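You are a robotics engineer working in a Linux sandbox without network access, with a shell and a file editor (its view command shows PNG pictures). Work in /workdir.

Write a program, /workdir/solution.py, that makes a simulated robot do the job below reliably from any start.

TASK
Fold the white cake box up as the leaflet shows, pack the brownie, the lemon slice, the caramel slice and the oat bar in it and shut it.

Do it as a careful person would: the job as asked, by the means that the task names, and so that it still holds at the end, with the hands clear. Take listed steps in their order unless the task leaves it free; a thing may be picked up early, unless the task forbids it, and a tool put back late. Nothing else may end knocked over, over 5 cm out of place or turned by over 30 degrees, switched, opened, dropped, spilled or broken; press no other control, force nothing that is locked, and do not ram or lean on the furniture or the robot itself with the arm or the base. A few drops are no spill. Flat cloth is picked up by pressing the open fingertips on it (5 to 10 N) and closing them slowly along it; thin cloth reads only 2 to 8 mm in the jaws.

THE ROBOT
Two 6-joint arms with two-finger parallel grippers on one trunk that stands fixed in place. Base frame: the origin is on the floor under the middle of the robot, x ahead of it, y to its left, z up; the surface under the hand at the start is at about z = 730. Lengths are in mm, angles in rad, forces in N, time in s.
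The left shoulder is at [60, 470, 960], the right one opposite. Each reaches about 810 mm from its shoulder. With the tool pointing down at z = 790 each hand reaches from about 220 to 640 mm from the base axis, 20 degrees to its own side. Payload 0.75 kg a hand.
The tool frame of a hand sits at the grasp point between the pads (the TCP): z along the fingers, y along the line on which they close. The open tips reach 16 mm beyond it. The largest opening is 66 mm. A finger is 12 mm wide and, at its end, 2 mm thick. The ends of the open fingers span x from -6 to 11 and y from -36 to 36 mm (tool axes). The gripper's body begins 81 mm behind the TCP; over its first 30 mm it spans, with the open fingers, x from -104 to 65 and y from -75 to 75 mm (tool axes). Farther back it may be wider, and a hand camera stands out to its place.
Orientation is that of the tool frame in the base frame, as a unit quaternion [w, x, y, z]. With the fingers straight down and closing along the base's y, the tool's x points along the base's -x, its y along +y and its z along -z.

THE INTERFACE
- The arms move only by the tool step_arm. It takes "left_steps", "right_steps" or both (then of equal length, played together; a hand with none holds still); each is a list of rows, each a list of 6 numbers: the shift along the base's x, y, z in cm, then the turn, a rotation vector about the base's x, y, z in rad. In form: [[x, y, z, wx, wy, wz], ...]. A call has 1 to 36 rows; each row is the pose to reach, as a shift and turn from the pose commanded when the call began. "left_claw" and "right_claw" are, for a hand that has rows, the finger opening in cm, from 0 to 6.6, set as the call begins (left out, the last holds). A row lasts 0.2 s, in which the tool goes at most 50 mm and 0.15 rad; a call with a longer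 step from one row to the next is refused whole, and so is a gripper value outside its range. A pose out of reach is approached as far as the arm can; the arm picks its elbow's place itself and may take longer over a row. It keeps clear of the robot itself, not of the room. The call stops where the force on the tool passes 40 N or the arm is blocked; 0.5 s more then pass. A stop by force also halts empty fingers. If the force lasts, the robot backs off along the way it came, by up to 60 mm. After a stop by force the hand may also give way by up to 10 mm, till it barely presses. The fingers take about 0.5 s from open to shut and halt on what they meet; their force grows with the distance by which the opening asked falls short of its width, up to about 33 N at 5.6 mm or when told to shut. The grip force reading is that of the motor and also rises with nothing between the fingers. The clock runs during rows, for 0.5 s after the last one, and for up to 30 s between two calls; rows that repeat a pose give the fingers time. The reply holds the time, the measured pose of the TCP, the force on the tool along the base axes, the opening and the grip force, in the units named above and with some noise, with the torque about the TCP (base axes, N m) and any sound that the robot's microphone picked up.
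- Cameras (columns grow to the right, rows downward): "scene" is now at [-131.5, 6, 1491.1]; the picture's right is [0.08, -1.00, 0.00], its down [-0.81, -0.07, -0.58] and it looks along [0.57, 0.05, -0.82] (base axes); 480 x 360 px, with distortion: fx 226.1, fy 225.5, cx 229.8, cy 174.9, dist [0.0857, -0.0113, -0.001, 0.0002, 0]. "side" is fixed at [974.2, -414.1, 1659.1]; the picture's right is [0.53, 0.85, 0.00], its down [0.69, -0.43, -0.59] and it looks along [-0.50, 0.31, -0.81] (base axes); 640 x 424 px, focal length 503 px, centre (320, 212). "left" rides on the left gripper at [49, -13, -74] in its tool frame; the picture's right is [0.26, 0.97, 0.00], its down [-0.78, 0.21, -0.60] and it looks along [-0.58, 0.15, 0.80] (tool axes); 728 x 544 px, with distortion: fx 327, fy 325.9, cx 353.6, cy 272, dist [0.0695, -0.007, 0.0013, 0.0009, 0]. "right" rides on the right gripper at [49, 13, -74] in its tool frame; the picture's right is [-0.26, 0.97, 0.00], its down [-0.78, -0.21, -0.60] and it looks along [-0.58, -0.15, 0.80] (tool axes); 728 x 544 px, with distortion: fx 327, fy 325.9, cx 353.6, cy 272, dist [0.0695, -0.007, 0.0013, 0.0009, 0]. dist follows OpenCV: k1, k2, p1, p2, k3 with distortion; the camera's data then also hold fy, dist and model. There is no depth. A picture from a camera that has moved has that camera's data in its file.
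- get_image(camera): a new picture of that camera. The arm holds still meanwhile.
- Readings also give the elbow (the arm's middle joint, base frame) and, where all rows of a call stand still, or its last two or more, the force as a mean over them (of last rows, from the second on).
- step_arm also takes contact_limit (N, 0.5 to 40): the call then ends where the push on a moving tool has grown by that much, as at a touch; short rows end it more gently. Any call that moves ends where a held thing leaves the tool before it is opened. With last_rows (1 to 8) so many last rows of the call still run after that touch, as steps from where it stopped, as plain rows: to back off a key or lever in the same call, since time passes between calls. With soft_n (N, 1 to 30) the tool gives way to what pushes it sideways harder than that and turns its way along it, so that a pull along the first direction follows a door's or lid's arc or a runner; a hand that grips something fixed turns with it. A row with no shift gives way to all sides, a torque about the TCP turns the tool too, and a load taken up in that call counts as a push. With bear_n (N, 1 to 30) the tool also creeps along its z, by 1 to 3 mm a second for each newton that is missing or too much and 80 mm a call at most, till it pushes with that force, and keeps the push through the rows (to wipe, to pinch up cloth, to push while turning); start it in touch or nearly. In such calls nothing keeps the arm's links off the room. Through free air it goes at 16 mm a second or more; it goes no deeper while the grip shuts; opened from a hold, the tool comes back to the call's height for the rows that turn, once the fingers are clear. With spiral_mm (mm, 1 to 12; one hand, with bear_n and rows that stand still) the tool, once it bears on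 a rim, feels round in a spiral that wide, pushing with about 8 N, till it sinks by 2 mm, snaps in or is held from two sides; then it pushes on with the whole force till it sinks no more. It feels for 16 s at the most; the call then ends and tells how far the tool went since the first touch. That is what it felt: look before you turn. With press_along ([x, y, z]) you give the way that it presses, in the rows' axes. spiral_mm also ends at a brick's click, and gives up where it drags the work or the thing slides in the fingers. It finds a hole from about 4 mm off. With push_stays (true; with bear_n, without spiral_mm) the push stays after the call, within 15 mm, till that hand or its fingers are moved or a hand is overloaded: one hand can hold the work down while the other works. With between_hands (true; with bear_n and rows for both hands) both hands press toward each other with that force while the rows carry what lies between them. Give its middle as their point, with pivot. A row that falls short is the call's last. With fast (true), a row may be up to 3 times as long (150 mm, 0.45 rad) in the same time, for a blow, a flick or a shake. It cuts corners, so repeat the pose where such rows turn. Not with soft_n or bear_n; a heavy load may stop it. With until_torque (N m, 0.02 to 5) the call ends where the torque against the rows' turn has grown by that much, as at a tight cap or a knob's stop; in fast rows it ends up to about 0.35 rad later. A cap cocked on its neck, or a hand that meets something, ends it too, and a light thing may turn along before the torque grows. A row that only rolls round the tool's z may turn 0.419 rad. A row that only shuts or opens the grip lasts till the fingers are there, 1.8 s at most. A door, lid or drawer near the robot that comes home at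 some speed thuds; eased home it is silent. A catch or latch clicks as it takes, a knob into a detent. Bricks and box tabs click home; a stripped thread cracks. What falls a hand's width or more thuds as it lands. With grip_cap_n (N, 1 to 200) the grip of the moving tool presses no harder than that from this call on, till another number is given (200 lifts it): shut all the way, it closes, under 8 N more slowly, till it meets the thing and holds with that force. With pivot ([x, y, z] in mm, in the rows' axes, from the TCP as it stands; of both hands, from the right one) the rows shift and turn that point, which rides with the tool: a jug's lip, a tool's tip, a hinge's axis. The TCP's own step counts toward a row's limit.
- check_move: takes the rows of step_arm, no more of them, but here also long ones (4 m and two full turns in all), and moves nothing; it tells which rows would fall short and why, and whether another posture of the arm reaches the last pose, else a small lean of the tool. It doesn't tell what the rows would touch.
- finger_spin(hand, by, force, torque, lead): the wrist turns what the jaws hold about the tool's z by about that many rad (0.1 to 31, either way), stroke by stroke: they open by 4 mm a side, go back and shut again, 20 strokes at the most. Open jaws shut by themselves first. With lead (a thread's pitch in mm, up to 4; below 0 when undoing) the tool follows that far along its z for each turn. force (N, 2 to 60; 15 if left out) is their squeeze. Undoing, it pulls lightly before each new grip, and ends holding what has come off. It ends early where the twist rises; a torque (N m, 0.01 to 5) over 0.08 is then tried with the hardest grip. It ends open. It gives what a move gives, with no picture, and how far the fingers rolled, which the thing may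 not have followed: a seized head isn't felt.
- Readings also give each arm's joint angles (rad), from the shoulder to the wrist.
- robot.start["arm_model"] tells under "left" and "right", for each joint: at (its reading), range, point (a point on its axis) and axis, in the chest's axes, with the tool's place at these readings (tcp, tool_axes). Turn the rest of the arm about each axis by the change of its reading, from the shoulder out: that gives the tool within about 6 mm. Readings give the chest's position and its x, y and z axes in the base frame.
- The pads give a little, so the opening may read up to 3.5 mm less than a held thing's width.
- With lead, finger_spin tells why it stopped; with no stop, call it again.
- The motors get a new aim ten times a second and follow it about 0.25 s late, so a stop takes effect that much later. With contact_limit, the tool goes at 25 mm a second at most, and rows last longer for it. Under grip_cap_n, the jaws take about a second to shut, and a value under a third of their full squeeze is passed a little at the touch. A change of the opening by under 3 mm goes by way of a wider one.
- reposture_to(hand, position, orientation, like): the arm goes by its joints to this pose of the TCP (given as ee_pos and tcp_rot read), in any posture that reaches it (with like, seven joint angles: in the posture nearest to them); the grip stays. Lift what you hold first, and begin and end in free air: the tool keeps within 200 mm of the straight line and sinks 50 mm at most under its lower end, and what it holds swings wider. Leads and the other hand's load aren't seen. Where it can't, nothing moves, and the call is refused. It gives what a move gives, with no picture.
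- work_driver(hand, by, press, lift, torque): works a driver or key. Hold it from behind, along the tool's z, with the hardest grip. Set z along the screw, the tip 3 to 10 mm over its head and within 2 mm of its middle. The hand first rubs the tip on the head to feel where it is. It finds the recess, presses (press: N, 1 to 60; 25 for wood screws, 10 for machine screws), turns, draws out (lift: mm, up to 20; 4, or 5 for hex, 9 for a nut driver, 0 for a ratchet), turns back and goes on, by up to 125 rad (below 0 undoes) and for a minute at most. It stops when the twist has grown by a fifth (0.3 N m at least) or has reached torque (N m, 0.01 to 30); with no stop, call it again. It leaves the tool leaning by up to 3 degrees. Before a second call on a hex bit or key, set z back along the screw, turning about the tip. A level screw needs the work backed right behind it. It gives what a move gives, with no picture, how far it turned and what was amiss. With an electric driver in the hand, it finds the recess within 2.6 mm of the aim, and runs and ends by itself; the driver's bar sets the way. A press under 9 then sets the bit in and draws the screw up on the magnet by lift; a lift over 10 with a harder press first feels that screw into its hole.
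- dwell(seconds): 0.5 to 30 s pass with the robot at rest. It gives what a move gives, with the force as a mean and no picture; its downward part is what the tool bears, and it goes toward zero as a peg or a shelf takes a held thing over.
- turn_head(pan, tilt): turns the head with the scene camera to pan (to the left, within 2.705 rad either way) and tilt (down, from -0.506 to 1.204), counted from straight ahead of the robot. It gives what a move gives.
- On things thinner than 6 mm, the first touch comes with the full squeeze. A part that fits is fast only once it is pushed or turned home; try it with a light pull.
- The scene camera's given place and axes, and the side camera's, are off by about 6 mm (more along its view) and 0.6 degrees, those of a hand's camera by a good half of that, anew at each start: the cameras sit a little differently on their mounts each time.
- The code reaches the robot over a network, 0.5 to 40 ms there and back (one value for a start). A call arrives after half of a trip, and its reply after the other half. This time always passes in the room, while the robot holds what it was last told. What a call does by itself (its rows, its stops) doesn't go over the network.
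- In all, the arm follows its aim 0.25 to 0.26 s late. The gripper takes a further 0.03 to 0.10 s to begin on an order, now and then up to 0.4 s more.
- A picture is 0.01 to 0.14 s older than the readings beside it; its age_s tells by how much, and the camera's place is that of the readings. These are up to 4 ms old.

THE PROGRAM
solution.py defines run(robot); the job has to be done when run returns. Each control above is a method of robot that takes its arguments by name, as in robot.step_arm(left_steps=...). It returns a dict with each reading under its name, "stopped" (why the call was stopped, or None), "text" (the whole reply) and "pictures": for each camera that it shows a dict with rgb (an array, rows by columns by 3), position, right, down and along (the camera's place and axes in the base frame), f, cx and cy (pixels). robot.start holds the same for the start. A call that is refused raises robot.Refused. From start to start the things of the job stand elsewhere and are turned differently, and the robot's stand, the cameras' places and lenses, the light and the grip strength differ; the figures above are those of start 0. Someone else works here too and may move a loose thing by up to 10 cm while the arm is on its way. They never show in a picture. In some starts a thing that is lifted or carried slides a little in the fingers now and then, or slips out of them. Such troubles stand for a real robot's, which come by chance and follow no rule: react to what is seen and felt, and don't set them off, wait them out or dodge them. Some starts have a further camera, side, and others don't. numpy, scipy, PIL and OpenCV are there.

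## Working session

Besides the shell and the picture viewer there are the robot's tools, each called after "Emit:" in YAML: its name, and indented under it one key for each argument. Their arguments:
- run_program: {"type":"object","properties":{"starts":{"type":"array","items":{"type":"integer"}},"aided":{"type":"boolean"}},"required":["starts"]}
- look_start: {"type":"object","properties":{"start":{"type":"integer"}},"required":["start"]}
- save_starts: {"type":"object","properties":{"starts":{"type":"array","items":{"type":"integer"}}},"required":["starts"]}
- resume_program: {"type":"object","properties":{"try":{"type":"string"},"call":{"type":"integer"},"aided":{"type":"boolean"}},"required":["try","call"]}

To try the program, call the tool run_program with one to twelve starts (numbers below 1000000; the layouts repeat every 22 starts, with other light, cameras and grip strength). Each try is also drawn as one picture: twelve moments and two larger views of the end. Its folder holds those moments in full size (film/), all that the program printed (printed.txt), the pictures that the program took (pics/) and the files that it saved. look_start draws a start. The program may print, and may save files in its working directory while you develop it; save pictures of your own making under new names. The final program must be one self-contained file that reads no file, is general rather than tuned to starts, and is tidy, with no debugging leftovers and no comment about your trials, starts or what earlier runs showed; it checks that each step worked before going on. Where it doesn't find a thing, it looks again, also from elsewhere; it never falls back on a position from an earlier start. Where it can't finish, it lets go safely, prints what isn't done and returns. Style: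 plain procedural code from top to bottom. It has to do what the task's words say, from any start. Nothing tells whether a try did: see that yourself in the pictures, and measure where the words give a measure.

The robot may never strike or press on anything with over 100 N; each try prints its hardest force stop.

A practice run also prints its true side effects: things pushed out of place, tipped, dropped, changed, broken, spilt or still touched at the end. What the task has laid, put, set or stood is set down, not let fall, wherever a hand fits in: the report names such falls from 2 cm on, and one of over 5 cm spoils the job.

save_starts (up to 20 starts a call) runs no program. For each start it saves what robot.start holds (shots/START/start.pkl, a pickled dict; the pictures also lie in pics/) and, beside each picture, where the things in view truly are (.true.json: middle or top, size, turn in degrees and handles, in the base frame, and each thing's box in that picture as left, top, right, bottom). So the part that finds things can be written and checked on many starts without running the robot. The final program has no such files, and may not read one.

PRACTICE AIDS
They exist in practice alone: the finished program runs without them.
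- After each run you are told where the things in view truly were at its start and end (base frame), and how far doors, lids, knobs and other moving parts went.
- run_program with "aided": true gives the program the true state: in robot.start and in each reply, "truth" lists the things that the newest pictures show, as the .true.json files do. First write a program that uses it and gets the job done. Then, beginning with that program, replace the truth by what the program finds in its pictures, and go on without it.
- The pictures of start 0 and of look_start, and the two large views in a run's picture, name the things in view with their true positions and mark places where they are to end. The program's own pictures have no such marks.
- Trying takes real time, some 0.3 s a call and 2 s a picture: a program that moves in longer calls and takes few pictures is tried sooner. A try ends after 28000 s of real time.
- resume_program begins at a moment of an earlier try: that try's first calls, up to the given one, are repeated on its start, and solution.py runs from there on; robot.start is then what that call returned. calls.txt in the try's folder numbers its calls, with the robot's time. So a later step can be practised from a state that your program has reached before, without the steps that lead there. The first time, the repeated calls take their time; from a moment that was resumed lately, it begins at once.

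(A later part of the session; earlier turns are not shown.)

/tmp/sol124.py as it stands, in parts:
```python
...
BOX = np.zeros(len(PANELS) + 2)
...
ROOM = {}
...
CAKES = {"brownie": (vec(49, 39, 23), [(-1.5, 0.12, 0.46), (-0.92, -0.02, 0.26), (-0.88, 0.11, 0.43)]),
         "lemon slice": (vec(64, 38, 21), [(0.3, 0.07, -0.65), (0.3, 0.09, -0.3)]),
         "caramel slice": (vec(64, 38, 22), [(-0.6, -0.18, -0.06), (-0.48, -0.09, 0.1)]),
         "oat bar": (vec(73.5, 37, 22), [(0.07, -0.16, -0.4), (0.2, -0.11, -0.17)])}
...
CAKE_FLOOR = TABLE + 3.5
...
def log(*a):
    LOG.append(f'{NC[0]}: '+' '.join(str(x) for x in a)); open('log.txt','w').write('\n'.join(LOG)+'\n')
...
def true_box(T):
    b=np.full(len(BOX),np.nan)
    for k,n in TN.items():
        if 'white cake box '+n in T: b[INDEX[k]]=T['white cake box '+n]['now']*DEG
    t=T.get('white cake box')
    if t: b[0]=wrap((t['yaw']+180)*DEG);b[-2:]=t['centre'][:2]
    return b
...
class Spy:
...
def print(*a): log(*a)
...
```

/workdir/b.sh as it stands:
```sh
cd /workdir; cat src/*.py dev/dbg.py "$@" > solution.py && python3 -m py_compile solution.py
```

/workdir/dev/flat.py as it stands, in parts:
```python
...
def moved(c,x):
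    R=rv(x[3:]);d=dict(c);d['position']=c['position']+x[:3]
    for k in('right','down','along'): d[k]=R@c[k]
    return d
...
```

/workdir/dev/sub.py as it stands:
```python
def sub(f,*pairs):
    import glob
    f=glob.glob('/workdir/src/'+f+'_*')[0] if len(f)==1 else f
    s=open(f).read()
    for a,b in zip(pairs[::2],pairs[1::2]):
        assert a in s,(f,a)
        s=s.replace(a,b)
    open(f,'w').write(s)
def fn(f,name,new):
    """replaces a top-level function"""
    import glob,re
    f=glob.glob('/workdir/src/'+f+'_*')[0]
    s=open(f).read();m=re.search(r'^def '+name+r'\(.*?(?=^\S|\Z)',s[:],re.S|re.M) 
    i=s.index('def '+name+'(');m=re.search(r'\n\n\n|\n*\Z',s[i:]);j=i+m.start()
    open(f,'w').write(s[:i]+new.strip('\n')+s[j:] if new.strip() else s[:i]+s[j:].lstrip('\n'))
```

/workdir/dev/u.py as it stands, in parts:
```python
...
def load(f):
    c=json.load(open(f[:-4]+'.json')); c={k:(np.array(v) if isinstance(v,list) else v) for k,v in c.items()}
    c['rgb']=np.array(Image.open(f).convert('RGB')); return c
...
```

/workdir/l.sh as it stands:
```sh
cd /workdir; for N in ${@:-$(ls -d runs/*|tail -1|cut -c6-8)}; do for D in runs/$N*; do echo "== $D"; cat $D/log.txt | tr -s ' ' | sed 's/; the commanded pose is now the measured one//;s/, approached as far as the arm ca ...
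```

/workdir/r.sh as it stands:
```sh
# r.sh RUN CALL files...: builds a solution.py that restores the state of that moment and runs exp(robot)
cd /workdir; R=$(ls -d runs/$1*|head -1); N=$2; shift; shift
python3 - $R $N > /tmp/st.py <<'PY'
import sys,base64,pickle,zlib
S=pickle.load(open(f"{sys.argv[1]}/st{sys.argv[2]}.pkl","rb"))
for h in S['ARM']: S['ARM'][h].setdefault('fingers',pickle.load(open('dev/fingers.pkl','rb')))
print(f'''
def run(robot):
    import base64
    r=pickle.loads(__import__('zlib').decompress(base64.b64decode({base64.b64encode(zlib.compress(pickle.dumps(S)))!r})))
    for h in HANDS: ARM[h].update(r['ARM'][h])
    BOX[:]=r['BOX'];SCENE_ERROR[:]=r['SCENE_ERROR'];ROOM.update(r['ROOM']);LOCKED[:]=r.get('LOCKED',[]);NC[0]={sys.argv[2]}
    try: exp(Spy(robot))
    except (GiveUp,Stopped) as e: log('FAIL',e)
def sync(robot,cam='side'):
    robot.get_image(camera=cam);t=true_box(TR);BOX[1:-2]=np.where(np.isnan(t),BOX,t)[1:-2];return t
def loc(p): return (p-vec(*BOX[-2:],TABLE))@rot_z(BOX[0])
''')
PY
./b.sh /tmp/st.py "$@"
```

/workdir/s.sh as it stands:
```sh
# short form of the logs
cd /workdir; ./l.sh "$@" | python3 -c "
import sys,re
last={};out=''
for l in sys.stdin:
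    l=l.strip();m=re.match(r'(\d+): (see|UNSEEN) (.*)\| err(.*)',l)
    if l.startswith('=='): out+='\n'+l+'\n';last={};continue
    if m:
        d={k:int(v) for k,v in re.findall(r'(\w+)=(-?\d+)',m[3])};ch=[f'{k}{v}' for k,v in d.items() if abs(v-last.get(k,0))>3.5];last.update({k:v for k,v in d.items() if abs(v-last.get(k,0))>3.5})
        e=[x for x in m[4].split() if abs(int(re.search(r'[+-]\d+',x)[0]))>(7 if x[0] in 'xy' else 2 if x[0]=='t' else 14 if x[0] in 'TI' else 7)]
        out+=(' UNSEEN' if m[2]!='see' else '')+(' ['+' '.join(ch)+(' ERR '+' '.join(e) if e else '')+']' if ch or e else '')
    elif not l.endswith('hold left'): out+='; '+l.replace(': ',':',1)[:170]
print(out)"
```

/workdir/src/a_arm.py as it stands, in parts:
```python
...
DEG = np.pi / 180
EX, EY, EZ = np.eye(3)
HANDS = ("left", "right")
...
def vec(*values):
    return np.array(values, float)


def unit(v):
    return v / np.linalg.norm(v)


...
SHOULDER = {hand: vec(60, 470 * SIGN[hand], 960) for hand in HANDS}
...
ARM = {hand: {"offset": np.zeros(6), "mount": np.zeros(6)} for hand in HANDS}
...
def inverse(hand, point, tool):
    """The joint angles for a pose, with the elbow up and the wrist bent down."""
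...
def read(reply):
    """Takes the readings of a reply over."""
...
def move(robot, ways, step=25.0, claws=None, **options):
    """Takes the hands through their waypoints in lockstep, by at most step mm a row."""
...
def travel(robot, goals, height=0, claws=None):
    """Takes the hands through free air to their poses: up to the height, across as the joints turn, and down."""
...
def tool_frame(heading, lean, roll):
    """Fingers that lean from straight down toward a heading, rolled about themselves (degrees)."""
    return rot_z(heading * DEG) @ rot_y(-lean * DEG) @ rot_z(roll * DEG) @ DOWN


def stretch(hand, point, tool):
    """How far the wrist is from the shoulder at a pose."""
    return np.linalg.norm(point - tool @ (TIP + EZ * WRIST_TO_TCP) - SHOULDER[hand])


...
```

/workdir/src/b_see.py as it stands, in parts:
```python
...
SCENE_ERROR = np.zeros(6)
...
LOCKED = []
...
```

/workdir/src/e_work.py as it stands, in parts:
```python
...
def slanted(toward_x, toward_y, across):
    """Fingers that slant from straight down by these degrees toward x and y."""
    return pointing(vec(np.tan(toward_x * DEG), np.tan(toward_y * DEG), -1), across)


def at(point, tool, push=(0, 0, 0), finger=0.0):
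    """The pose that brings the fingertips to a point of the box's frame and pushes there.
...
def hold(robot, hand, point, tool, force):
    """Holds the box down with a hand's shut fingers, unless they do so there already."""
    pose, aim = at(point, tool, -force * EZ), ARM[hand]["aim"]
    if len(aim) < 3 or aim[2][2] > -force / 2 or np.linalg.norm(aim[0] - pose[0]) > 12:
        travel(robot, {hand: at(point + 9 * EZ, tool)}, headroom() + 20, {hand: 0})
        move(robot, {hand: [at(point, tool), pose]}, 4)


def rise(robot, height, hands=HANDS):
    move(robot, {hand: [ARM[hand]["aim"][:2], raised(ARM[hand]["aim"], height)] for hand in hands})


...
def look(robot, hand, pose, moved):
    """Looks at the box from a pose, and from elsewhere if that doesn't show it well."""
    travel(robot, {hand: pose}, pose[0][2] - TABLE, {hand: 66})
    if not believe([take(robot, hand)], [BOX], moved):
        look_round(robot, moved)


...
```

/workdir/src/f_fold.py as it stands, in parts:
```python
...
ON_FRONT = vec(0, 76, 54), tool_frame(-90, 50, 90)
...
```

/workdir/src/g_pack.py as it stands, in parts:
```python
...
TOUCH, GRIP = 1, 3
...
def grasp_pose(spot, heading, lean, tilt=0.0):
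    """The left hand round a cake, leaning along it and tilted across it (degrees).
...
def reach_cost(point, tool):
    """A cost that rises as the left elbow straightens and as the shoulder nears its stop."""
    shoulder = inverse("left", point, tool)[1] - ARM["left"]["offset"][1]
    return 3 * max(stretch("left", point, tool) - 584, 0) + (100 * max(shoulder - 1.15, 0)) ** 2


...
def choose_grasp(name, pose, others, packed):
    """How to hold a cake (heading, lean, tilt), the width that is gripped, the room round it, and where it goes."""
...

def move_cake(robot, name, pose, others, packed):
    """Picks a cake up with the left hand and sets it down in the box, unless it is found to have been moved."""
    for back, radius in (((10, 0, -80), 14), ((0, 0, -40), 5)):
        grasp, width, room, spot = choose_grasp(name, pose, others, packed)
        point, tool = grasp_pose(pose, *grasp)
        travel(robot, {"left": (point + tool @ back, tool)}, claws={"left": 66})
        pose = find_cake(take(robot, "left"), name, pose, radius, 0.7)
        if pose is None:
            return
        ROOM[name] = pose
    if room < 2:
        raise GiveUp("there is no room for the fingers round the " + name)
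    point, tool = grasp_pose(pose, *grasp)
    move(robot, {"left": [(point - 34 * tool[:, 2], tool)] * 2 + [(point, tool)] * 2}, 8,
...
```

View /workdir/runs/169_start245/film.png

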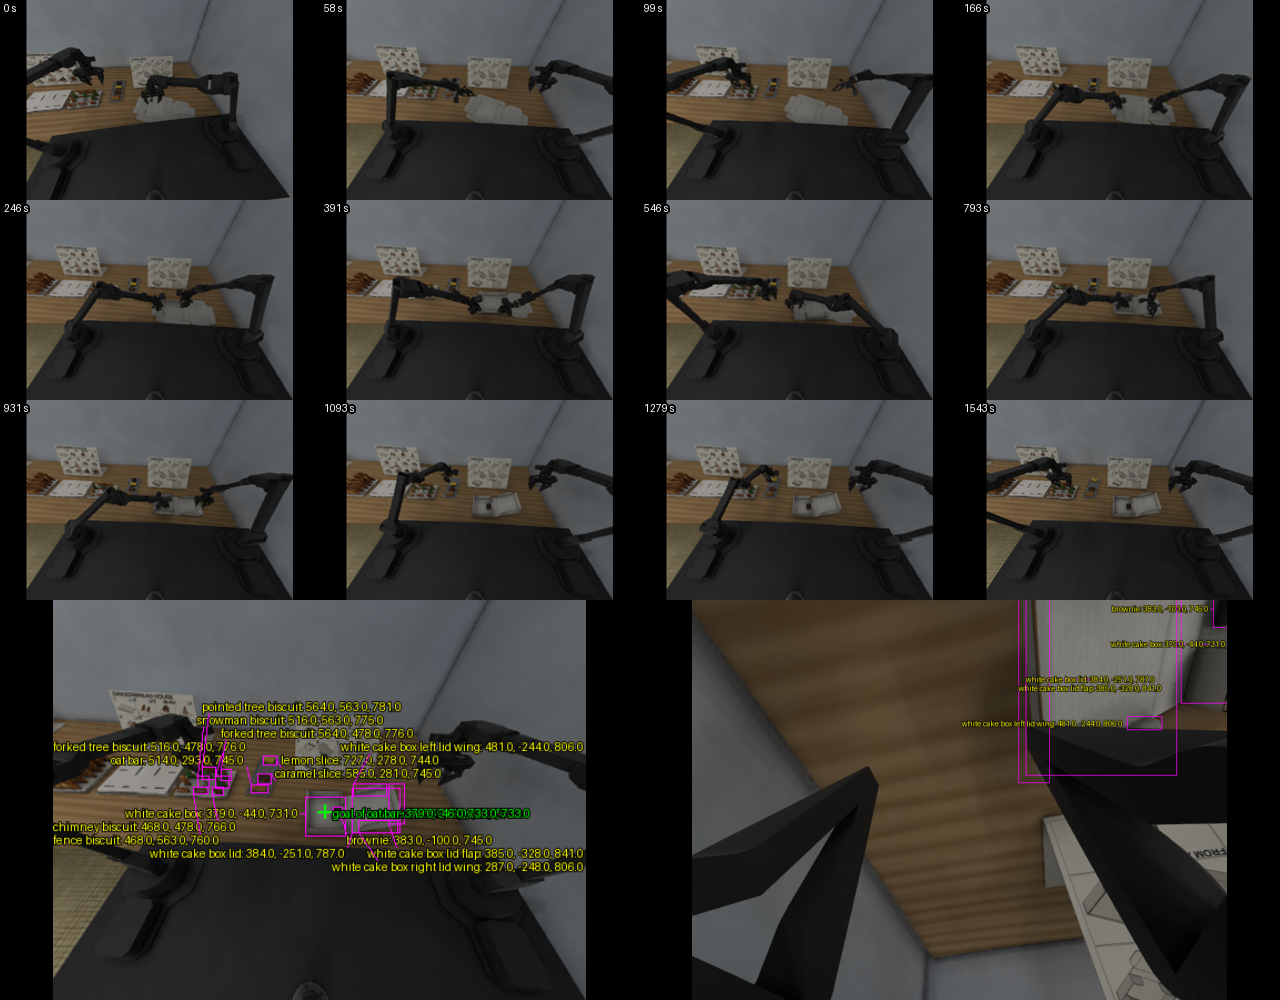

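```bash
cd /workdir && cat > /tmp/g.py <<'E'
import pickle,sys,numpy as np
src=''.join(open(f).read() for f in sorted(__import__('glob').glob('src/*.py')))
exec(src)
np.set_printoptions(precision=3,suppress=True,linewidth=200)
S=pickle.load(open('runs/169_start245/st452.pkl','rb'))
for h in HANDS: ARM[h].update(S['ARM'][h])
BOX[:]=S['BOX'];ROOM.update(S['ROOM'])
print(ROOM['lemon slice'],ROOM['tray'],ARM['left']['offset']/DEG)
pose=ROOM['lemon slice'];others={'caramel slice':vec(585,281,82*DEG)};packed={'brownie':vec(383,-100,0)}
g,w,room,spot=choose_grasp('lemon slice',pose,others,packed);print(g,w,room,spot)
p,t=grasp_pose(pose,*g);print(p,inverse('left',p,t)-ARM['left']['offset'],stretch('left',p,t))
for tilt in (16,20,24,28,32):
  for lean in (0,6,12,18):
    p,t=grasp_pose(pose,g[0],lean,np.sign(g[2])*tilt);print(tilt,lean,p,(inverse('left',p,t)-ARM['left']['offset'])[1:3],stretch('left',p,t))
st=pickle.load(open('shots/3/start.pkl','rb'));print([j['range'] for j in st['arm_model']['left']['joints']] if 'joints' in st['arm_model']['left'] else st['arm_model']['left'])
E
python3 /tmp/g.py; ./s.sh 169 | cut -c1-1500 | grep -v '^$' | grep -o -e '== .*' -e 'STOP[^;]*' -e 'UNSEEN' -e 'ERR[^]]*' -e '[0-9]*:move_cake[^;]*' -e 'MISSED[^;]*' -e 'cake err[^;]*' -e '[0-9]*:lock_front' -e '[0-9]*:lower_lid' -e 'heard[^;]*' | tr '\n' ';' | sed 's/==/\n==/g' | cut -c1-700
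```

```text
[733.6   272.6     1.435] [[482.04  232.614]
 [781.31  211.688]
 [789.96  335.386]
 [490.69  356.312]] [-0.531 -0.103  0.112  0.222 -1.931  0.038]
(np.float64(4.576253298729132), 6, 16) 38.0 20 (np.float64(330.48965070351267), np.float64(-11.725889495029527), np.float64(730.0))
[735.144 271.755 745.216] [-0.261  1.389  0.194 -0.074  1.303  1.461] 642.3327520085248
16 0 [735.239 272.376 744.513] [1.389 0.194] 645.4487845135055
16 6 [735.144 271.755 745.216] [1.389 0.194] 642.3327520085248
16 12 [735.033 271.145 745.912] [1.393 0.194] 640.637142272383
16 18 [734.907 270.55  746.592] [1.4   0.194] 640.386503082121
20 0 [735.633 272.321 745.84 ] [1.394 0.194] 631.761096934049
20 6 [735.537 271.702 746.528] [1.394 0.194] 628.6210399472443
20 12 [735.419 271.092 747.208] [1.398 0.194] 627.0807104165665
20 18 [735.282 270.498 747.873] [1.405 0.194] 627.163574879572
24 0 [736.018 272.269 747.135] [1.402 0.194] 618.4719248609216
24 6 [735.919 271.649 747.803] [1.402 0.194] 615.305625675997
24 12 [735.796 271.04  748.464] [1.406 0.194] 613.9178287712838
24 18 [735.648 270.448 749.111] [1.413 0.194] 614.3307673686826
28 0 [736.391 272.218 748.389] [1.387 0.243] 605.6703648456343
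28 6 [736.29  271.598 749.035] [1.307 0.405] 602.4759488676685
28 12 [736.16  270.99  749.674] [1.293 0.441] 601.2369056713841
28 18 [736.003 270.399 750.299] [1.31 0.42] 601.9740851255236
32 0 [736.75  272.168 749.598] [1.222 0.599] 593.4491997828667
32 6 [736.648 271.549 750.219] [1.197 0.649] 590.2252514954695
32 12 [736.512 270.942 750.833] [1.193 0.665] 589.1300625848199
32 18 [736.344 270.353 751.433] [1.207 0.65 ] 590.1829591200898
{'at': [0.43389, 0.08412, 0.0, 1.616, 0.00017, 1.46398, 0.43249], 'range': [[-3.05433, 3.05433], [-1.81514, 1.22173], [0.0, 0.0], [0.03491, 3.10669], [-3.05433, 3.05433], [-1.8326, 2.19911], [-3.05433, 3.05433]], 'point': [[60.0, 470.0, -48.0], [60.0, 470.0, 0.0], [60.0, 470.0, 0.0], [136.7, 434.5, 293.9], [316.7, 351.1, 268.1], [406.6, 309.4, 255.2], [404.5, 310.4, 150.5]], 'axis': [[0.0, 0.0, -1.0], [0.4204, 0.9074, 0.0], [0.0, 0.0, 0.0], [0.4204, 0.9074, 0.0], [-0.8998, 0.4168, 0.129], [0.4203, 0.9074, -0.0002], [0.0206, -0.0093, 0.9997]], 'slides': [False, False, False, False, False, False, False], 'tcp': [402.6, 311.3, 55.5], 'tool_axes': [[-0.9998, 0.0004, 0.0198], [0.0006, 1.0, 0.0093], [-0.0198, 0.0093, -0.9998]]}

== runs/169_start243;ERR Sn+13;ERR Sn+13;ERR Sn+13;STOP stopped in row 18 (right hand): the held thing left the tool [th2 Sf5 x383];ERR Sn+13;ERR Sn+13;225:lock_front;heard: click, click [F88 T86 I94];352:move_cake brownie;369:move_cake lemon slice [y-42];386:move_cake caramel slice [Fl58];394:move_cake caramel slice;411:move_cake oat bar;426:lower_lid;ERR Fl-18;ERR Fl-18;
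== runs/169_start244;ERR Ebf+13 x+9;STOP stopped in row 25 (right hand): the held thing left the tool [T4 I8 x357 y-157];234:lock_front;STOP stopped in row 1 (left hand): the held thing left the tool;heard: click, click [F88 T86 I94 Efn90];376:move_cake oat bar;393:move_cake caramel slice [Fl66];410:move_cake lemon slice;427:move_cake brownie;435:move_cake brownie;cake err caramel slice [4.3 9. 0.4] 100;450:lower_lid;ERR L-8 Fl+20;ERR Fl+20;
== runs/169_start245;226:lock_front;STOP stopped in row 1 (left hand): the held thing left the tool;heard: click, click [F88 T86 I94];378:move_cake brownie;395:move_cake lemon slice;STOP stopped in row 4 (left hand): the held thing left the tool;421:move_cake lemon slice;429:move_cake lemon slice;
== runs/169_start250;225:lock_front;heard: click, click [F89 T86 I94];ERR Wf+9;348:move_cake brownie;365:move_cake lemon slice;382:move_cake caramel slice;399:move_cake oat bar;407:move_cake oat bar;STOP stopped in row 3 (left hand): the held thing left the tool;434:move_cake oat bar;449:lower_lid;ERR Fl-18;ERR Fl-18;
== runs/169_start251;UNSEEN;ERR th-13 x-19;252:lock_front;heard: click, click [F88 T86 I94 x368 y-142];379:move_cake oat bar;396:move_cake caramel slice;413:move_cake lemon slice;430:move_cake brownie;445:lower_lid;ERR Fl-17;ERR Fl-17;
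== runs/169_start253;ERR Ebf+14;ERR T+15;232:lock_front;STOP stopped in row 1 (left hand): the held thing left the tool;heard: click, click [F89 T86 I94];ERR Wf+17;UNSEEN;ERR th+11 x+11;425:move_cake brownie;442:move_cake lemon slice;459:move_cake caramel slice;476:move_cake oat bar;491:lower_lid;ERR L-8 Fl-18;
== runs/169_start254;ERR x-8;ERR x-8;ERR x-8;ERR x-8;ERR x-8;ERR x-9;ERR x-8;ERR x-8;ERR x-8;ERR x-8;ERR x-8;STOP stopped in row 25 (right hand): the held thing left the tool [T4 I5 x360 y-161 ERR x-9];ERR x-9;ERR x-8;ERR x-8;248:lock_front;ERR T+28 I-31;270:lock_front;heard: click, click [F88 T86 I94 Ebn88 Eff90 Ebf86 ERR x-8];ERR Wf+9 x-8;ERR x-8;ERR x-8;ERR x-8;ERR x-8;387:move_cake brownie [y-44];404:move_cake lemon slice;421:move_cake caramel slice;438:move_cake oat bar;
== runs/169_start255;220:lock_front;heard: click, click [F88 T86 I94 Efn90];ERR Wf+11;343:move_cake oat bar;360:move_cake caramel slice;377:move_cake lemon slice;394:move_cake brownie;409:lower_lid;ERR Fl-17;ERR Fl-17 Sn+9;
== runs/169_start256;ERR Ebf+15;ERR Ebf+14;ERR Ebf+14;ERR Ebf+8;220:lock_front;243:lock_front;STOP stopped in row 1 (left hand): the held thing left the tool;heard: click, click [F89 T86 I94 Efn90];385:move_cake brownie [Fl66];402:move_cake lemon slice;419:move_cake caramel slice;436:move_cake oat bar;451:lower_lid;ERR L-8 Fl+27;ERR Fl+27;
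== runs/169_start257;ERR Eff+14;ERR Eff+13;ERR Eff+13;225:lock_front;heard: click, click [F89 T86 I94];ERR Wf+8;342:move_cake oat bar;STOP stopped in row 12 (left hand): the held thing left the tool [y-44];373:move_cake oat bar;390:move_cake caramel slice;407:move_cake lemon slice;424:move_cake brownie;cake err brownie [-1.7 -0.9 87. ] 100;439:lower_lid;ERR Fl-21;ERR Fl-21;
```

```bash
cd /workdir && cat > dev/moves.py <<'E'
import pickle,glob,sys,numpy as np
for d in sorted(sum((glob.glob(f'runs/{n}_*') for n in sys.argv[1:]),[])):
    try: R=pickle.load(open(d+'/rec.pkl','rb'))
    except Exception: continue
    last={};tray=None
    for r in R:
        T=r['truth'];tray=T.get('small steel tray',tray)
        for n in ('brownie','lemon slice','caramel slice','oat bar','small steel tray'):
            if n in T:
                c=np.array(T[n]['centre']);
                if n in last and np.linalg.norm(c-last[n][0])>8 and c[1]>60:
                    a=np.radians(tray['yaw']);v=c[:2]-tray['centre'][:2]
                    print(d[5:],r['n'],n,last[n][0],last[n][1],'->',c,T[n]['yaw'],T[n].get('tilt'),'tray',np.round([v@(np.cos(a),np.sin(a)),v@(-np.sin(a),np.cos(a))]))
                last[n]=c,T[n]['yaw']
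E
python3 dev/moves.py '1[2-6]?' | cut -c1-170; python3 - <<'E'
import json,glob,numpy as np
for i in range(22):
    T={}
    for f in glob.glob(f'/workdir/shots/{i}/**/*.true.json',recursive=True):
        j=json.load(open(f)); j=j if isinstance(j,list) else j.get('things',j.get('truth'))
        T.update({t['name']:t for t in j})
    print(i,[int(np.hypot(T[n]['centre'][0]-60,T[n]['centre'][1]-470)) for n in ('brownie','lemon slice','caramel slice','oat bar') if n in T],end='; ')
E
```

```text
124_start224 483 oat bar [433. 231. 745.] 88.0 -> [419. 143. 747.] 85.0 10 tray [-86. 116.]
150_start235 348 oat bar [483. 257. 745.] -96.0 -> [459. 212. 750.] -94.0 7 tray [49. 90.]
150_start240 400 brownie [426. 234. 746.] -83.0 -> [516. 245. 746.] -79.0 0 tray [ -1. -17.]
150_start240 485 brownie [455.  28. 745.] -81.0 -> [439. 111. 745.] -81.0 0 tray [ 127. -103.]
150_start240 485 lemon slice [402.  17. 743.] -80.0 -> [386.  99. 743.] -79.0 0 tray [ 135. -157.]
150_start240 485 oat bar [352.   0. 744.] -81.0 -> [336.  82. 744.] -80.0 0 tray [ 149. -208.]
162_start248 381 caramel slice [564. 280. 745.] -84.0 -> [630. 279. 745.] -84.0 0 tray [  8. 100.]
165_start243 383 lemon slice [519. 283. 744.] 100.0 -> [520. 283. 763.] 100.0 1 tray [ -3. -37.]
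165_start243 403 lemon slice [521. 283. 766.] 100.0 -> [523. 283. 744.] 100.0 0 tray [ -3. -40.]
165_start243 412 lemon slice [523. 283. 744.] 100.0 -> [521. 283. 756.] 101.0 1 tray [ -3. -38.]
165_start243 432 lemon slice [524. 283. 760.] 101.0 -> [522. 284. 744.] 101.0 0 tray [ -2. -39.]
165_start243 441 lemon slice [522. 284. 744.] 101.0 -> [520. 286. 759.] 101.0 1 tray [  0. -38.]
165_start243 461 lemon slice [520. 287. 761.] 101.0 -> [523. 285. 744.] 101.0 0 tray [ -1. -41.]
165_start243 470 caramel slice [448. 266. 745.] 98.0 -> [448. 264. 760.] 99.0 0 tray [-6. 37.]
165_start243 490 caramel slice [451. 263. 764.] 99.0 -> [446. 265. 745.] 98.0 0 tray [-5. 39.]
165_start243 499 caramel slice [446. 265. 745.] 98.0 -> [445. 265. 755.] 98.0 0 tray [-5. 40.]
165_start243 519 caramel slice [447. 264. 759.] 98.0 -> [444. 266. 745.] 98.0 0 tray [-4. 41.]
165_start243 528 caramel slice [444. 266. 745.] 98.0 -> [441. 266. 754.] 99.0 1 tray [-3. 44.]
165_start243 548 caramel slice [444. 266. 757.] 99.0 -> [442. 266. 745.] 99.0 0 tray [-3. 43.]
165_start243 557 oat bar [377. 258. 745.] 104.0 -> [376. 259. 759.] 104.0 0 tray [  4. 109.]
165_start243 577 oat bar [376. 259. 760.] 104.0 -> [377. 258. 745.] 104.0 0 tray [  2. 108.]
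165_start243 586 oat bar [377. 258. 745.] 104.0 -> [374. 260. 759.] 104.0 1 tray [  5. 110.]
165_start243 606 oat bar [374. 260. 760.] 104.0 -> [376. 258. 745.] 104.0 0 tray [  3. 109.]
169_start243 390 caramel slice [448. 266. 745.] 98.0 -> [475. 281. 745.] 92.0 0 tray [5. 7.]
169_start244 431 brownie [284. 217. 746.] -106.0 -> [336. 219. 746.] -108.0 0 tray [-14. -59.]
169_start245 425 lemon slice [661. 277. 744.] 83.0 -> [727. 278. 744.] 82.0 0 tray [   2. -105.]
169_start250 403 oat bar [319. 206. 745.] 97.0 -> [348. 199. 745.] 101.0 0 tray [-8. 79.]
169_start257 367 oat bar [483. 257. 745.] -96.0 -> [422. 147. 741.] -94.0 0 tray [119.  62.]
0 [413, 481, 551, 623]; 1 [553, 495, 438, 381]; 2 [337, 398, 464, 534]; 3 [696, 627, 557, 487]; 4 [641, 576, 511, 443]; 5 [520, 448, 376, 305]; 6 [426, 479, 538, 604]; 7 [552, 502, 454, 405]; 8 [531, 476, 423, 369]; 9 [355, 393, 443, 503]; 10 [264, 319, 377, 435]; 11 [516, 449, 384, 315]; 12 [488, 420, 351, 281]; 13 [301, 357, 420, 489]; 14 [497, 450, 408, 364]; 15 [280, 338, 404, 473]; 16 [670, 609, 548, 485]; 17 [568, 533, 503, 472]; 18 [463, 515, 575, 640]; 19 [379, 435, 496, 563]; 20 [435, 491, 553, 621]; 21 [439, 481, 532, 593]; 
```

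```bash
cd /workdir && python3 - <<'E'
import sys; sys.path.insert(0,'dev')
from sub import *
sub('g','''def move_cake(robot, name, pose, others, packed):
    """Picks a cake up with the left hand and sets it down in the box, unless it is found to have been moved."""
    for back, radius in (((10, 0, -80), 14), ((0, 0, -40), 5)):
        grasp, width, room, spot = choose_grasp(name, pose, others, packed)
        point, tool = grasp_pose(pose, *grasp)
''','''def draw_nearer(robot, name, pose):
    """Slides a cake a little toward the left shoulder, with the fingertips resting lightly on it."""
    away = unit(vec(*(pose - SHOULDER["left"])[:2], 0))
    top, tool = vec(*pose[:2], CAKE_FLOOR + CAKES[name][0][2] + 2), tool_frame(np.arctan2(away[1], away[0]) / DEG, 40, 85)
    travel(robot, {"left": (top + 12 * EZ, tool)}, claws={"left": 0})
    move(robot, {"left": [(top, tool)] + [(top - way * away, tool, vec(0, 0, -GRIP, 0, 0, 0)) for way in (0, 0, 35)]
                 + [(top - 35 * away + height * EZ, tool) for height in (0, 60)]}, 4)


def move_cake(robot, name, pose, others, packed):
    """Picks a cake up with the left hand and sets it down in the box, unless it lies too far off or has been moved."""
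    for back, radius in (((10, 0, -80), 14), ((0, 0, -40), 5)):
        grasp, width, room, spot = choose_grasp(name, pose, others, packed)
        point, tool = grasp_pose(pose, *grasp)
        if reach_cost(point, tool) > 110:
            return draw_nearer(robot, name, pose)
''')
E
cat > /tmp/g.py <<'E'
import pickle,sys,numpy as np,json,glob
src=''.join(open(f).read() for f in sorted(glob.glob('src/*.py')))
exec(src)
np.set_printoptions(precision=3,suppress=True,linewidth=200)
BOX[-2:]=380,-47
for i in (0,3,4,16,18,20):
    T={}
    for f in glob.glob(f'/workdir/shots/{i}/**/*.true.json',recursive=True):
        j=json.load(open(f)); j=j if isinstance(j,list) else j.get('things',j.get('truth'))
        T.update({t['name']:t for t in j})
    C={n:vec(*T[n]['centre'][:2],T[n]['yaw']*DEG) for n in CAKES}
    order=sorted(C,key=lambda n:-np.linalg.norm(C[n][:2]-(60,470)))
    for k,n in enumerate(order[:2]):
      out=[]
      for dx in (0,6,12,18,25):
        pose=C[n]+(dx,0,0)
        g,w,room,spot=choose_grasp(n,pose,{m:C[m]+(min(dx,6),0,0) for m in order[k+1:]},{});p,t=grasp_pose(pose,*g)
        out.append(f"{g[1:]} w{w:.0f} r{room:.0f} s{stretch('left',p,t):.0f} q{inverse('left',p,t)[1]:.2f} c{reach_cost(p,t):.0f}")
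      print(i,n[:3],' | '.join(out))
E
python3 /tmp/g.py
```

```text
0 oat (0, 12) w37 r17 s581 q1.10 c0 | (0, 14) w37 r16 s580 q1.10 c0 | (3, 14) w37 r18 s583 q1.11 c0 | (0, 16) w37 r20 s584 q1.12 c1 | (12, 16) w37 r20 s584 q1.12 c0
0 car (0, 0) w38 r20 s552 q0.96 c0 | (0, 0) w38 r20 s557 q0.99 c0 | (0, 0) w38 r20 s563 q1.01 c0 | (0, 0) w38 r20 s568 q1.03 c0 | (0, 0) w38 r20 s575 q1.07 c0
3 bro (36, 0) w49 r14 s577 q1.14 c0 | (36, 0) w49 r14 s582 q1.17 c3 | (39, 0) w49 r10 s580 q1.16 c2 | (39, -6) w49 r12 s581 q1.17 c3 | (39, -12) w49 r13 s583 q1.18 c9
3 lem (3, 12) w38 r17 s583 q1.11 c0 | (0, 14) w38 r16 s584 q1.12 c0 | (0, 16) w38 r18 s583 q1.11 c0 | (6, 16) w38 r20 s584 q1.12 c1 | (15, 16) w38 r20 s587 q1.15 c10
4 bro (9, 14) w39 r15 s584 q1.12 c0 | (9, 16) w39 r14 s583 q1.11 c0 | (27, 0) w49 r20 s568 q1.07 c0 | (27, 0) w49 r20 s574 q1.09 c0 | (27, 0) w49 r20 s580 q1.13 c0
4 lem (0, 0) w38 r20 s578 q1.08 c0 | (0, 0) w38 r20 s583 q1.11 c0 | (0, 2) w38 r20 s582 q1.10 c0 | (3, 2) w38 r20 s583 q1.11 c0 | (3, 4) w38 r20 s583 q1.11 c0
16 bro (30, 0) w49 r18 s582 q1.15 c0 | (33, 0) w49 r15 s578 q1.13 c0 | (33, 0) w49 r19 s583 q1.16 c2 | (36, 0) w49 r14 s580 q1.15 c0 | (36, -2) w49 r14 s583 q1.17 c3
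16 lem (9, 4) w38 r18 s584 q1.12 c0 | (0, 10) w38 r16 s584 q1.12 c0 | (12, 6) w38 r19 s584 q1.12 c0 | (3, 12) w38 r20 s583 q1.11 c0 | (3, 14) w38 r20 s583 q1.11 c0
18 oat (21, 8) w37 r16 s584 q1.13 c0 | (12, 14) w37 r16 s583 q1.12 c0 | (15, 14) w37 r16 s584 q1.13 c0 | (15, 16) w37 r20 s583 q1.12 c0 | (24, 14) w37 r20 s584 q1.14 c0
18 car (0, 0) w38 r20 s577 q1.08 c0 | (0, 0) w38 r20 s582 q1.10 c0 | (3, 0) w38 r20 s582 q1.10 c0 | (6, 0) w38 r20 s582 q1.11 c0 | (9, 0) w38 r20 s584 q1.12 c0
20 oat (9, 8) w37 r18 s583 q1.11 c0 | (12, 8) w37 r18 s584 q1.12 c0 | (12, 10) w37 r18 s583 q1.12 c0 | (3, 16) w37 r20 s583 q1.12 c0 | (12, 14) w37 r20 s583 q1.12 c0
20 car (0, 0) w38 r20 s555 q0.98 c0 | (0, 0) w38 r20 s560 q1.00 c0 | (0, 0) w38 r20 s566 q1.02 c0 | (0, 0) w38 r20 s571 q1.05 c0 | (0, 0) w38 r20 s578 q1.08 c0
```

```bash
cd /workdir && sed -i 's/reach_cost(point, tool) > 110/reach_cost(point, tool) > 50/' src/g_pack.py && cat > m.sh <<'E'
# m.sh "RUN:CALL:func ..." files...: like r.sh, for several moments; the one whose arm poses match is taken
cd /workdir; A=$1; shift
python3 - $A > /tmp/st.py <<'PY'
import sys,base64,pickle,zlib,glob
L=[]
for a in sys.argv[1:]:
    r,n,f=a.split(':');L.append((pickle.load(open(glob.glob(f"runs/{r}*/st{n}.pkl")[0],"rb")),int(n),f))
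print(f'''
def run(robot):
    import base64
    L=pickle.loads(__import__('zlib').decompress(base64.b64decode({base64.b64encode(zlib.compress(pickle.dumps(L)))!r})))
    read(robot.start)
    r,n,f=min(L,key=lambda e:sum(abs(e[0]['ARM'][h]['q']-ARM[h]['q']).sum() for h in HANDS))
    for h in HANDS: ARM[h].update(r['ARM'][h])
    BOX[:]=r['BOX'];SCENE_ERROR[:]=r['SCENE_ERROR'];ROOM.update(r['ROOM']);LOCKED[:]=r.get('LOCKED',[]);NC[0]=n
    try: globals()[f](Spy(robot))
    except (GiveUp,Stopped) as e: log('FAIL',e)
''')
PY
./b.sh /tmp/st.py "$@"
E
chmod +x m.sh; cat > dev/e6.py <<'E'
def seat(robot):
    look(robot,'right',at((0,-40,110),slanted(0,15,EY)),{})
    def w(*a):
        robot.get_image(camera='right');log(*a,true_box(TR)[1:4]/DEG,TR['white cake box']['centre']);st()
    w('begin')
    for y,z in((76,54),(72,51)):
        P=vec(0,y,z),ON_FRONT[1]
        hold(robot,'left',*P,13);w(y,13)
        for f in (18,23,26):
            move(robot,{'left':[at(*P,-f*EZ)]*4});w(y,f)
        rise(robot,90,['left']);w('off')
E
./m.sh "169_start253:270:seat 169_start245:429:pack" dev/e6.py; grep -n "PANELS = " -A26 src/b_see.py | cut -c1-150; grep -n "^PLAN\|def draw_plan\|^def .*plan" -A14 src/b_see.py | head -40
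```

```text
100:PANELS = [
101-    ("base", None, (0, 0), (0, 1), both_halves((101.6, -86.5), (101.6, 86.6))),
102-    ("front", "base", (0, 86.6), (0, 1), both_halves((103.5, 86.6), (103.5, 137.8))),
103-    ("top", "front", (0, 137.8), (0, 1), both_halves((99.7, 137.8), (99.3, 144.5))),
104-    ("inner", "top", (0, 144.5), (0, 1),
105-     both_halves((99.3, 144.5), (96.3, 193.3), (73.7, 193.3), (72, 196), (40, 196), (38.3, 193.3))),
106-    ("back", "base", (0, -86.5), (0, -1), both_halves((101.8, -137.6), (101.8, -86.5))),
107-    ("lid", "back", (0, -137.6), (0, -1), both_halves((98.3, -301.3), (98.3, -137.6))),
108-    ("flap", "lid", (0, -301.3), (0, -1), both_halves((81, -344.5), (92.3, -301.3)))]
109-for side, way in SIDES.items():
110-    PANELS += [(side + name, parent, (way * x, y), (way * out_x, out_y), [(way * u, v) for u, v in outline][::int(way)])
111-               for name, parent, (x, y), (out_x, out_y), outline in (
112-        (" wall", "base", (101.6, 0), (1, 0), [(101.6, -83.2), (152.8, -83.2), (152.8, 83.2), (101.6, 83.2)]),
113-        (" front ear", side + " wall", (0, 83.2), (0, 1),
114-         [(105.3, 83.2), (150.8, 83.2), (150.8, 123), (141, 142.7), (105.3, 142.7)]),
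115-        (" back ear", side + " wall", (0, -83.2), (0, -1),
116-         [(105.3, -142), (141, -142), (150.8, -121.7), (150.8, -83.2), (105.3, -83.2)]),
117-        (" wing", "lid", (97.1, 0), (1, 0), [(98.3, -294), (140.3, -278.3), (140.3, -191.5), (132, -176),
118-                                             (123.5, -162), (115, -152), (107, -147), (98.3, -144.3)]))]
119-SLOTS = [[(x, 77), (x, 81.7), (x + 36.5, 81.7), (x + 36.5, 77)] for x in (-74.5, 38)]
120-INDEX = {panel[0]: index for index, panel in enumerate(PANELS)}
121-
122-# The box as last seen: the angle of each panel to the one it hinges on, then its x and y.
123-# The base's angle is the box's turn on the table.
124-BOX = np.zeros(len(PANELS) + 2)
125-
126-# The panels that the tabs hold at their angles.
--
270:ALL_PANELS = list(range(len(PANELS)))
271-CAMERA_PLAY = vec(0.4, 0.4, 0.4, 0.002, 0.002, 0.002)
272-
273-
274-def box_spread(shift, fold):
275-    return np.r_[shift / 200, np.where(np.isin(ALL_PANELS[1:], LOCKED), 0, fold * DEG), shift, shift]
276-
277-
278-def surprise(box, expected):
279-    """A small cost for angles that aren't as expected; it decides where the edges don't."""
280-    return 4 * np.minimum(abs(box - expected)[:-2], 0.3).sum()
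281-
282-
283-def seek_angles(views, box, moved):
284-    """A few unlike boxes with the moved panels at the angles that show best, sought from the base outward."""
285-    best = unlike = [(0, box)]
286-    for index, (name, (low, high)) in enumerate(moved.items()):
287-        panels = np.setdiff1d(family([name]), family(list(moved)[index + 1:]))
288-        trials, unlike = [], []
289-        for (score, guess), fold in itertools.product(best, np.arange(low, high + 1, 2) * DEG):
290-            trial = np.where(np.arange(len(box)) == INDEX[name], fold, guess)
291-            gain = np.dot(support(views, trial, panels, 4.0), (1, -0.35)) - surprise(trial, guess)
292-            trials.append((score + gain, trial))
293-        trials.sort(key=lambda trial: -trial[0])
294-        for score, trial in trials:
295-            if len(unlike) < 3 and all(abs(trial - other).max() > 11 * DEG for _, other in unlike):
296-                unlike.append((score, trial))
152:PLAN, EDGE_OWNER, EDGE_POINT, EDGE_NORMAL, EDGE_IS_CUT = draw_blank()
153-
154-# The edges that the locked front wall hides: those of its inside, of its ears and of the slots.
155-EDGE_IS_TUCKED = (np.isin(EDGE_OWNER, [INDEX[name] for name in ("inner", "near front ear", "far front ear")])
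156-                  | (EDGE_OWNER == 0) & (abs(EDGE_POINT[:, 1] - 79.4) < 3))
157-
158-
159-def panel_frames(box):
160-    """The turn and the shift that take each panel from the flat blank to the room."""
161-    turns, shifts = [rot_z(box[0])], [vec(box[-2], box[-1], TABLE)]
162-    for angle, (_, parent, crease, out, _) in zip(box[1:], PANELS[1:]):
163-        turn, crease = turns[INDEX[parent]], vec(*crease, BOARD / 2)
164-        turns.append(turn @ rot(vec(out[1], -out[0], 0) * angle))
165-        shifts.append(shifts[INDEX[parent]] + (turn - turns[-1]) @ crease)
166-    return np.array(turns), np.array(shifts)
```

Emit:
resume_program:
  try: "169_start253"
  call: 270
  aided: true

```text
start 253: the program ran to its end; ended at 757 s after 25 calls; force stops 0; side effects: none; picture: runs/170_start253/film.png
truly, at the start (base frame, mm): white cake box middle [416.0, 4.0, 731.0], turned 170.0 degrees; brownie middle [530.0, 255.0, 746.0], turned 85.0 degrees; white cake box inside top [415.0, 2.0, 733.0], turned 170.0 degrees; lemon slice middle [457.0, 259.0, 744.0], turned 80.0 degrees; caramel slice middle [386.0, 267.0, 745.0], turned 78.0 degrees; oat bar middle [316.0, 285.0, 745.0], turned 84.0 degrees; white cake box right side middle [291.0, 27.0, 731.0], turned to 0.0 degrees (shut 90.0, open 0.0); chimney biscuit middle [468.0, 428.0, 766.0], turned -90.0 degrees; small steel tray middle [422.0, 267.0, 735.0], turned 82.0 degrees; white cake box right back ear middle [271.0, -83.0, 731.0], turned to 0.0 degrees (shut 90.0, open 0.0); forked tree biscuit middle [516.0, 428.0, 776.0], turned -90.0 degrees; white cake box back wall middle [396.0, -107.0, 731.0], turned to -0.0 degrees (shut 90.0, open 0.0); white cake box right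 front ear middle [311.0, 137.0, 732.0], turned to 0.0 degrees (shut 90.0, open 0.0); white cake box front wall middle [436.0, 114.0, 731.0], turned to -0.0 degrees (shut 90.0, open 0.0); white cake box wall top middle [441.0, 143.0, 731.0], turned to -0.0 degrees (shut 90.0, open 0.0); white cake box inner wall middle [446.0, 171.0, 732.0], turned to -0.0 degrees (shut 90.0, open 0.0)
truly, at the end (base frame, mm): white cake box middle [361.0, -141.0, 732.0], turned -177.0 degrees; brownie middle [530.0, 255.0, 746.0], turned 85.0 degrees; white cake box inside top [361.0, -143.0, 733.0], turned -177.0 degrees; lemon slice middle [457.0, 259.0, 744.0], turned 80.0 degrees; caramel slice middle [386.0, 267.0, 745.0], turned 78.0 degrees; oat bar middle [316.0, 285.0, 745.0], turned 84.0 degrees; white cake box wall top middle [357.0, -58.0, 782.0], turned to 91.7 degrees (shut 90.0, open 0.0); white cake box inner wall middle [357.0, -62.0, 757.0], turned to 87.5 degrees (shut 90.0, open 0.0); white cake box front wall middle [357.0, -55.0, 757.0], turned to 89.4 degrees (shut 90.0, open 0.0); white cake box left front ear middle [429.0, -54.0, 757.0], turned to 89.6 degrees (shut 90.0, open 0.0); white cake box right front ear middle [285.0, -62.0, 757.0], turned to 89.6 degrees (shut 90.0, open 0.0); white cake box left back ear middle [439.0, -222.0, 757.0], turned to 86.2 degrees (shut 90.0, open 0.0); white cake box right back ear middle [293.0, -229.0, 757.0], turned to 88.8 degrees (shut 90.0, open 0.0); white cake box back wall middle [367.0, -253.0, 732.0], turned to -0.1 degrees (shut 90.0, open 0.0); white cake box left side middle [463.0, -136.0, 757.0], turned to 89.5 degrees (shut 90.0, open 0.0); white cake box right side middle [260.0, -147.0, 757.0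], turned to 89.8 degrees (shut 90.0, open 0.0)
truly, parts that move: white cake box right side turns from 90 (shut) to 0 (open) degrees: 0 at the start, 0 to 150.4 on the way, 89.8 at the end; white cake box right back ear turns from 90 (shut) to 0 (open) degrees: 0 at the start, -37.4 to 153.2 on the way, 88.8 at the end; white cake box back wall turns from 90 (shut) to 0 (open) degrees: -0 at the start, -1.4 to 0.9 on the way, -0.1 at the end; white cake box right front ear turns from 90 (shut) to 0 (open) degrees: 0 at the start, -37 to 153.4 on the way, 89.6 at the end; white cake box front wall turns from 90 (shut) to 0 (open) degrees: -0 at the start, -0.2 to 90.6 on the way, 89.4 at the end; white cake box wall top turns from 90 (shut) to 0 (open) degrees: -0 at the start, -0.4 to 93 on the way, 91.7 at the end; white cake box inner wall turns from 90 (shut) to 0 (open) degrees: -0 at the start, -0 to 134.9 on the way, 87.5 at the end; white cake box lid flap turns from 90 (shut) to 0 (open) degrees: 0 at the start, 0 to 0.4 on the way, 0.3 at the end
```

Emit:
resume_program:
  try: "169_start245"
  call: 429
  aided: true

```text
start 245: the program ran to its end; ended at 1385 s after 83 calls; force stops 0; side effects: none; picture: runs/171_start245/film.png
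truly, at the start (base frame, mm): white cake box middle [353.0, -83.0, 731.0], turned 158.0 degrees; brownie middle [730.0, 280.0, 746.0], turned 89.0 degrees; white cake box inside top [353.0, -84.0, 733.0], turned 158.0 degrees; lemon slice middle [657.0, 278.0, 744.0], turned 84.0 degrees; caramel slice middle [585.0, 281.0, 745.0], turned 82.0 degrees; oat bar middle [514.0, 293.0, 745.0], turned 88.0 degrees; white cake box right side middle [235.0, -36.0, 731.0], turned to 0.0 degrees (shut 90.0, open 0.0); white cake box right front ear middle [276.0, 68.0, 731.0], turned to -0.0 degrees (shut 90.0, open 0.0); white cake box right back ear middle [194.0, -140.0, 731.0], turned to 0.0 degrees (shut 90.0, open 0.0); white cake box front wall middle [394.0, 22.0, 731.0], turned to -0.0 degrees (shut 90.0, open 0.0); white cake box back wall middle [312.0, -187.0, 731.0], turned to -0.0 degrees (shut 90.0, open 0.0); white cake box wall top middle [405.0, 49.0, 731.0], turned to -0.0 degrees (shut 90.0, open 0.0); white cake box inner wall middle [415.0, 75.0, 731.0], turned to -0.0 degrees (shut 90.0, open 0.0); white cake box left side middle [471.0, -130.0, 731.0], turned to 0.0 degrees (shut 90.0, open 0.0); white cake box left front ear middle [513.0, -25.0, 731.0], turned to -0.0 degrees (shut 90.0, open 0.0); white cake box right lid wing middle [163.0, -247.0, 731.0], turned to 0.0 degrees (shut 90.0, open 0.0)
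truly, at the end (base frame, mm): white cake box middle [379.0, -44.0, 731.0], turned -179.0 degrees; brownie middle [384.0, -100.0, 745.0], turned 1.0 degrees; white cake box inside top [379.0, -45.0, 733.0], turned -179.0 degrees; lemon slice middle [327.0, -12.0, 743.0], turned 91.0 degrees; caramel slice middle [379.0, -9.0, 744.0], turned 92.0 degrees; oat bar middle [433.0, -13.0, 744.0], turned 91.0 degrees; white cake box wall top middle [378.0, 40.0, 783.0], turned to 88.6 degrees (shut 90.0, open 0.0); white cake box inner wall middle [378.0, 36.0, 758.0], turned to 90.6 degrees (shut 90.0, open 0.0); white cake box front wall middle [378.0, 43.0, 757.0], turned to 89.4 degrees (shut 90.0, open 0.0); white cake box right front ear middle [305.0, 38.0, 757.0], turned to 89.6 degrees (shut 90.0, open 0.0); white cake box right side middle [278.0, -46.0, 757.0], turned to 89.2 degrees (shut 90.0, open 0.0); white cake box left front ear middle [450.0, 41.0, 757.0], turned to 89.6 degrees (shut 90.0, open 0.0); white cake box lid flap middle [385.0, -327.0, 841.0], turned to 59.8 degrees (shut 90.0, open 0.0); white cake box left side middle [481.0, -42.0, 757.0], turned to 89.0 degrees (shut 90.0, open 0.0); white cake box right back ear middle [308.0, -130.0, 757.0], turned to 86.4 degrees (shut 90.0, open 0.0); white cake box left back ear middle [454.0, -127.0, 757.0], turned to 87.5 degrees (shut 90.0, open 0.0)
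truly, parts that move: white cake box right side turns from 90 (shut) to 0 (open) degrees: 0 at the start, 0 to 148.2 on the way, 89.2 at the end; white cake box right front ear turns from 90 (shut) to 0 (open) degrees: -0 at the start, -27.8 to 150.3 on the way, 89.6 at the end; white cake box right back ear turns from 90 (shut) to 0 (open) degrees: 0 at the start, -28.1 to 149.4 on the way, 86.4 at the end; white cake box front wall turns from 90 (shut) to 0 (open) degrees: -0 at the start, -0.3 to 90.6 on the way, 89.4 at the end; white cake box back wall turns from 90 (shut) to 0 (open) degrees: -0 at the start, -1.6 to 25.9 on the way, 25.9 at the end; white cake box wall top turns from 90 (shut) to 0 (open) degrees: -0 at the start, -0.5 to 90.5 on the way, 88.6 at the end; white cake box inner wall turns from 90 (shut) to 0 (open) degrees: -0 at the start, -0 to 131.9 on the way, 90.6 at the end; white cake box left side turns from 90 (shut) to 0 (open) degrees: 0 at the start, 0 to 148.1 on the way, 89 at the end
```

```bash
cd /workdir; ./l.sh 170; ./s.sh 171
```

```text
== runs/170_start253
272: see th=3 F=90 T=86 I=94 B=-1 L=-0 Fl=0 Sn=90 Efn=90 Ebn=89 Wn=0 Sf=89 Eff=90 Ebf=86 Wf=2 x=365 y=-143 | err T+7 I-6 x+3
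273: begin [89.6 79.3 99.8] [362.0, -143.0, 731.0]
273: [-59.4 136.1 126.1] [-3.3 6.6 1.6] [ 0.6 -38.8 112.2] [ 0.6 -0.9 -4. ]
276: 76 13 [89.7 79.3 99.8] [362.0, -143.0, 731.0]
276: [ 0.3 77.2 52.5] [-1.9 3.5 18.9] [ 1.7 -37.9 113.4] [ 0. 0.2 -2.3]
278: 76 18 [89.6 79.3 99.8] [362.0, -143.0, 731.0]
278: [ 0.4 77.4 52.5] [-1.8 1.9 18.4] [ 1.7 -37.9 113.7] [ 1.3 0.1 -2.3]
280: 76 23 [89.8 81.1 99.3] [362.0, -143.0, 732.0]
280: [ 0.7 77.4 52.2] [ 2.4 -2.6 24.3] [ 1.8 -37.7 113.9] [ 0.8 -0.1 -2.7]
282: 76 26 [89.5 89.2 91.3] [362.0, -142.0, 733.0]
282: [ 0.8 78.1 51. ] [-2.4 1.2 27.3] [ 2. -37.6 114.2] [ 1.4 0.6 -3.3]
284: off [89.4 87.9 91.2] [362.0, -142.0, 732.0]
284: [-0.7 78.4 89.1] [ 4.6 -5.8 -4.1] [ 2.3 -37.4 114.4] [ 1.1 -0.6 -2.8]
287: 72 13 [90.6 87.9 91.2] [362.0, -142.0, 731.0]
287: [ 0.6 71.6 49.7] [-6.8 11.1 20. ] [ 2.4 -37.1 115.1] [ 0.8 -0.5 -1.3]
289: 72 18 [89.4 87.9 91.2] [362.0, -142.0, 733.0]
289: [ 1. 72.9 49.9] [ 2.4 -4.4 13.9] [ 2.5 -37. 115.2] [ 1.1 0.2 -1.8]
291: 72 23 [89.5 89.8 90.7] [362.0, -142.0, 733.0]
291: [ 1.3 73.2 49.5] [-0.1 -1.7 27.4] [ 2.6 -36.9 115.4] [ 1.4 0.9 -1.7]
293: 72 26 [89.5 93. 87.5] [362.0, -142.0, 733.0]
293: [ 1.3 73.5 49. ] [-0.4 -1.8 30.2] [ 2.7 -36.8 115.6] [ 1.9 0.1 -2.8]
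295: off [89.4 91.7 87.5] [361.0, -141.0, 732.0]
295: [ 0.5 70.7 91.7] [ 5.3 -6. -5.2] [ 2.7 -36.9 115.6] [ 0.9 0. -2.3]

== runs/171_start245
 [F90 T86 I94 B26 Fl60 Sn90 Efn90 Ebn85 Wn91 Sf88 Eff90 Ebf87 Wf89 x381 y-45]; 435:move_cake lemon slice; 442:move_cake lemon slice; 449:move_cake lemon slice; 456:move_cake lemon slice; 463:move_cake lemon slice; 480:move_cake caramel slice; 497:move_cake oat bar
```

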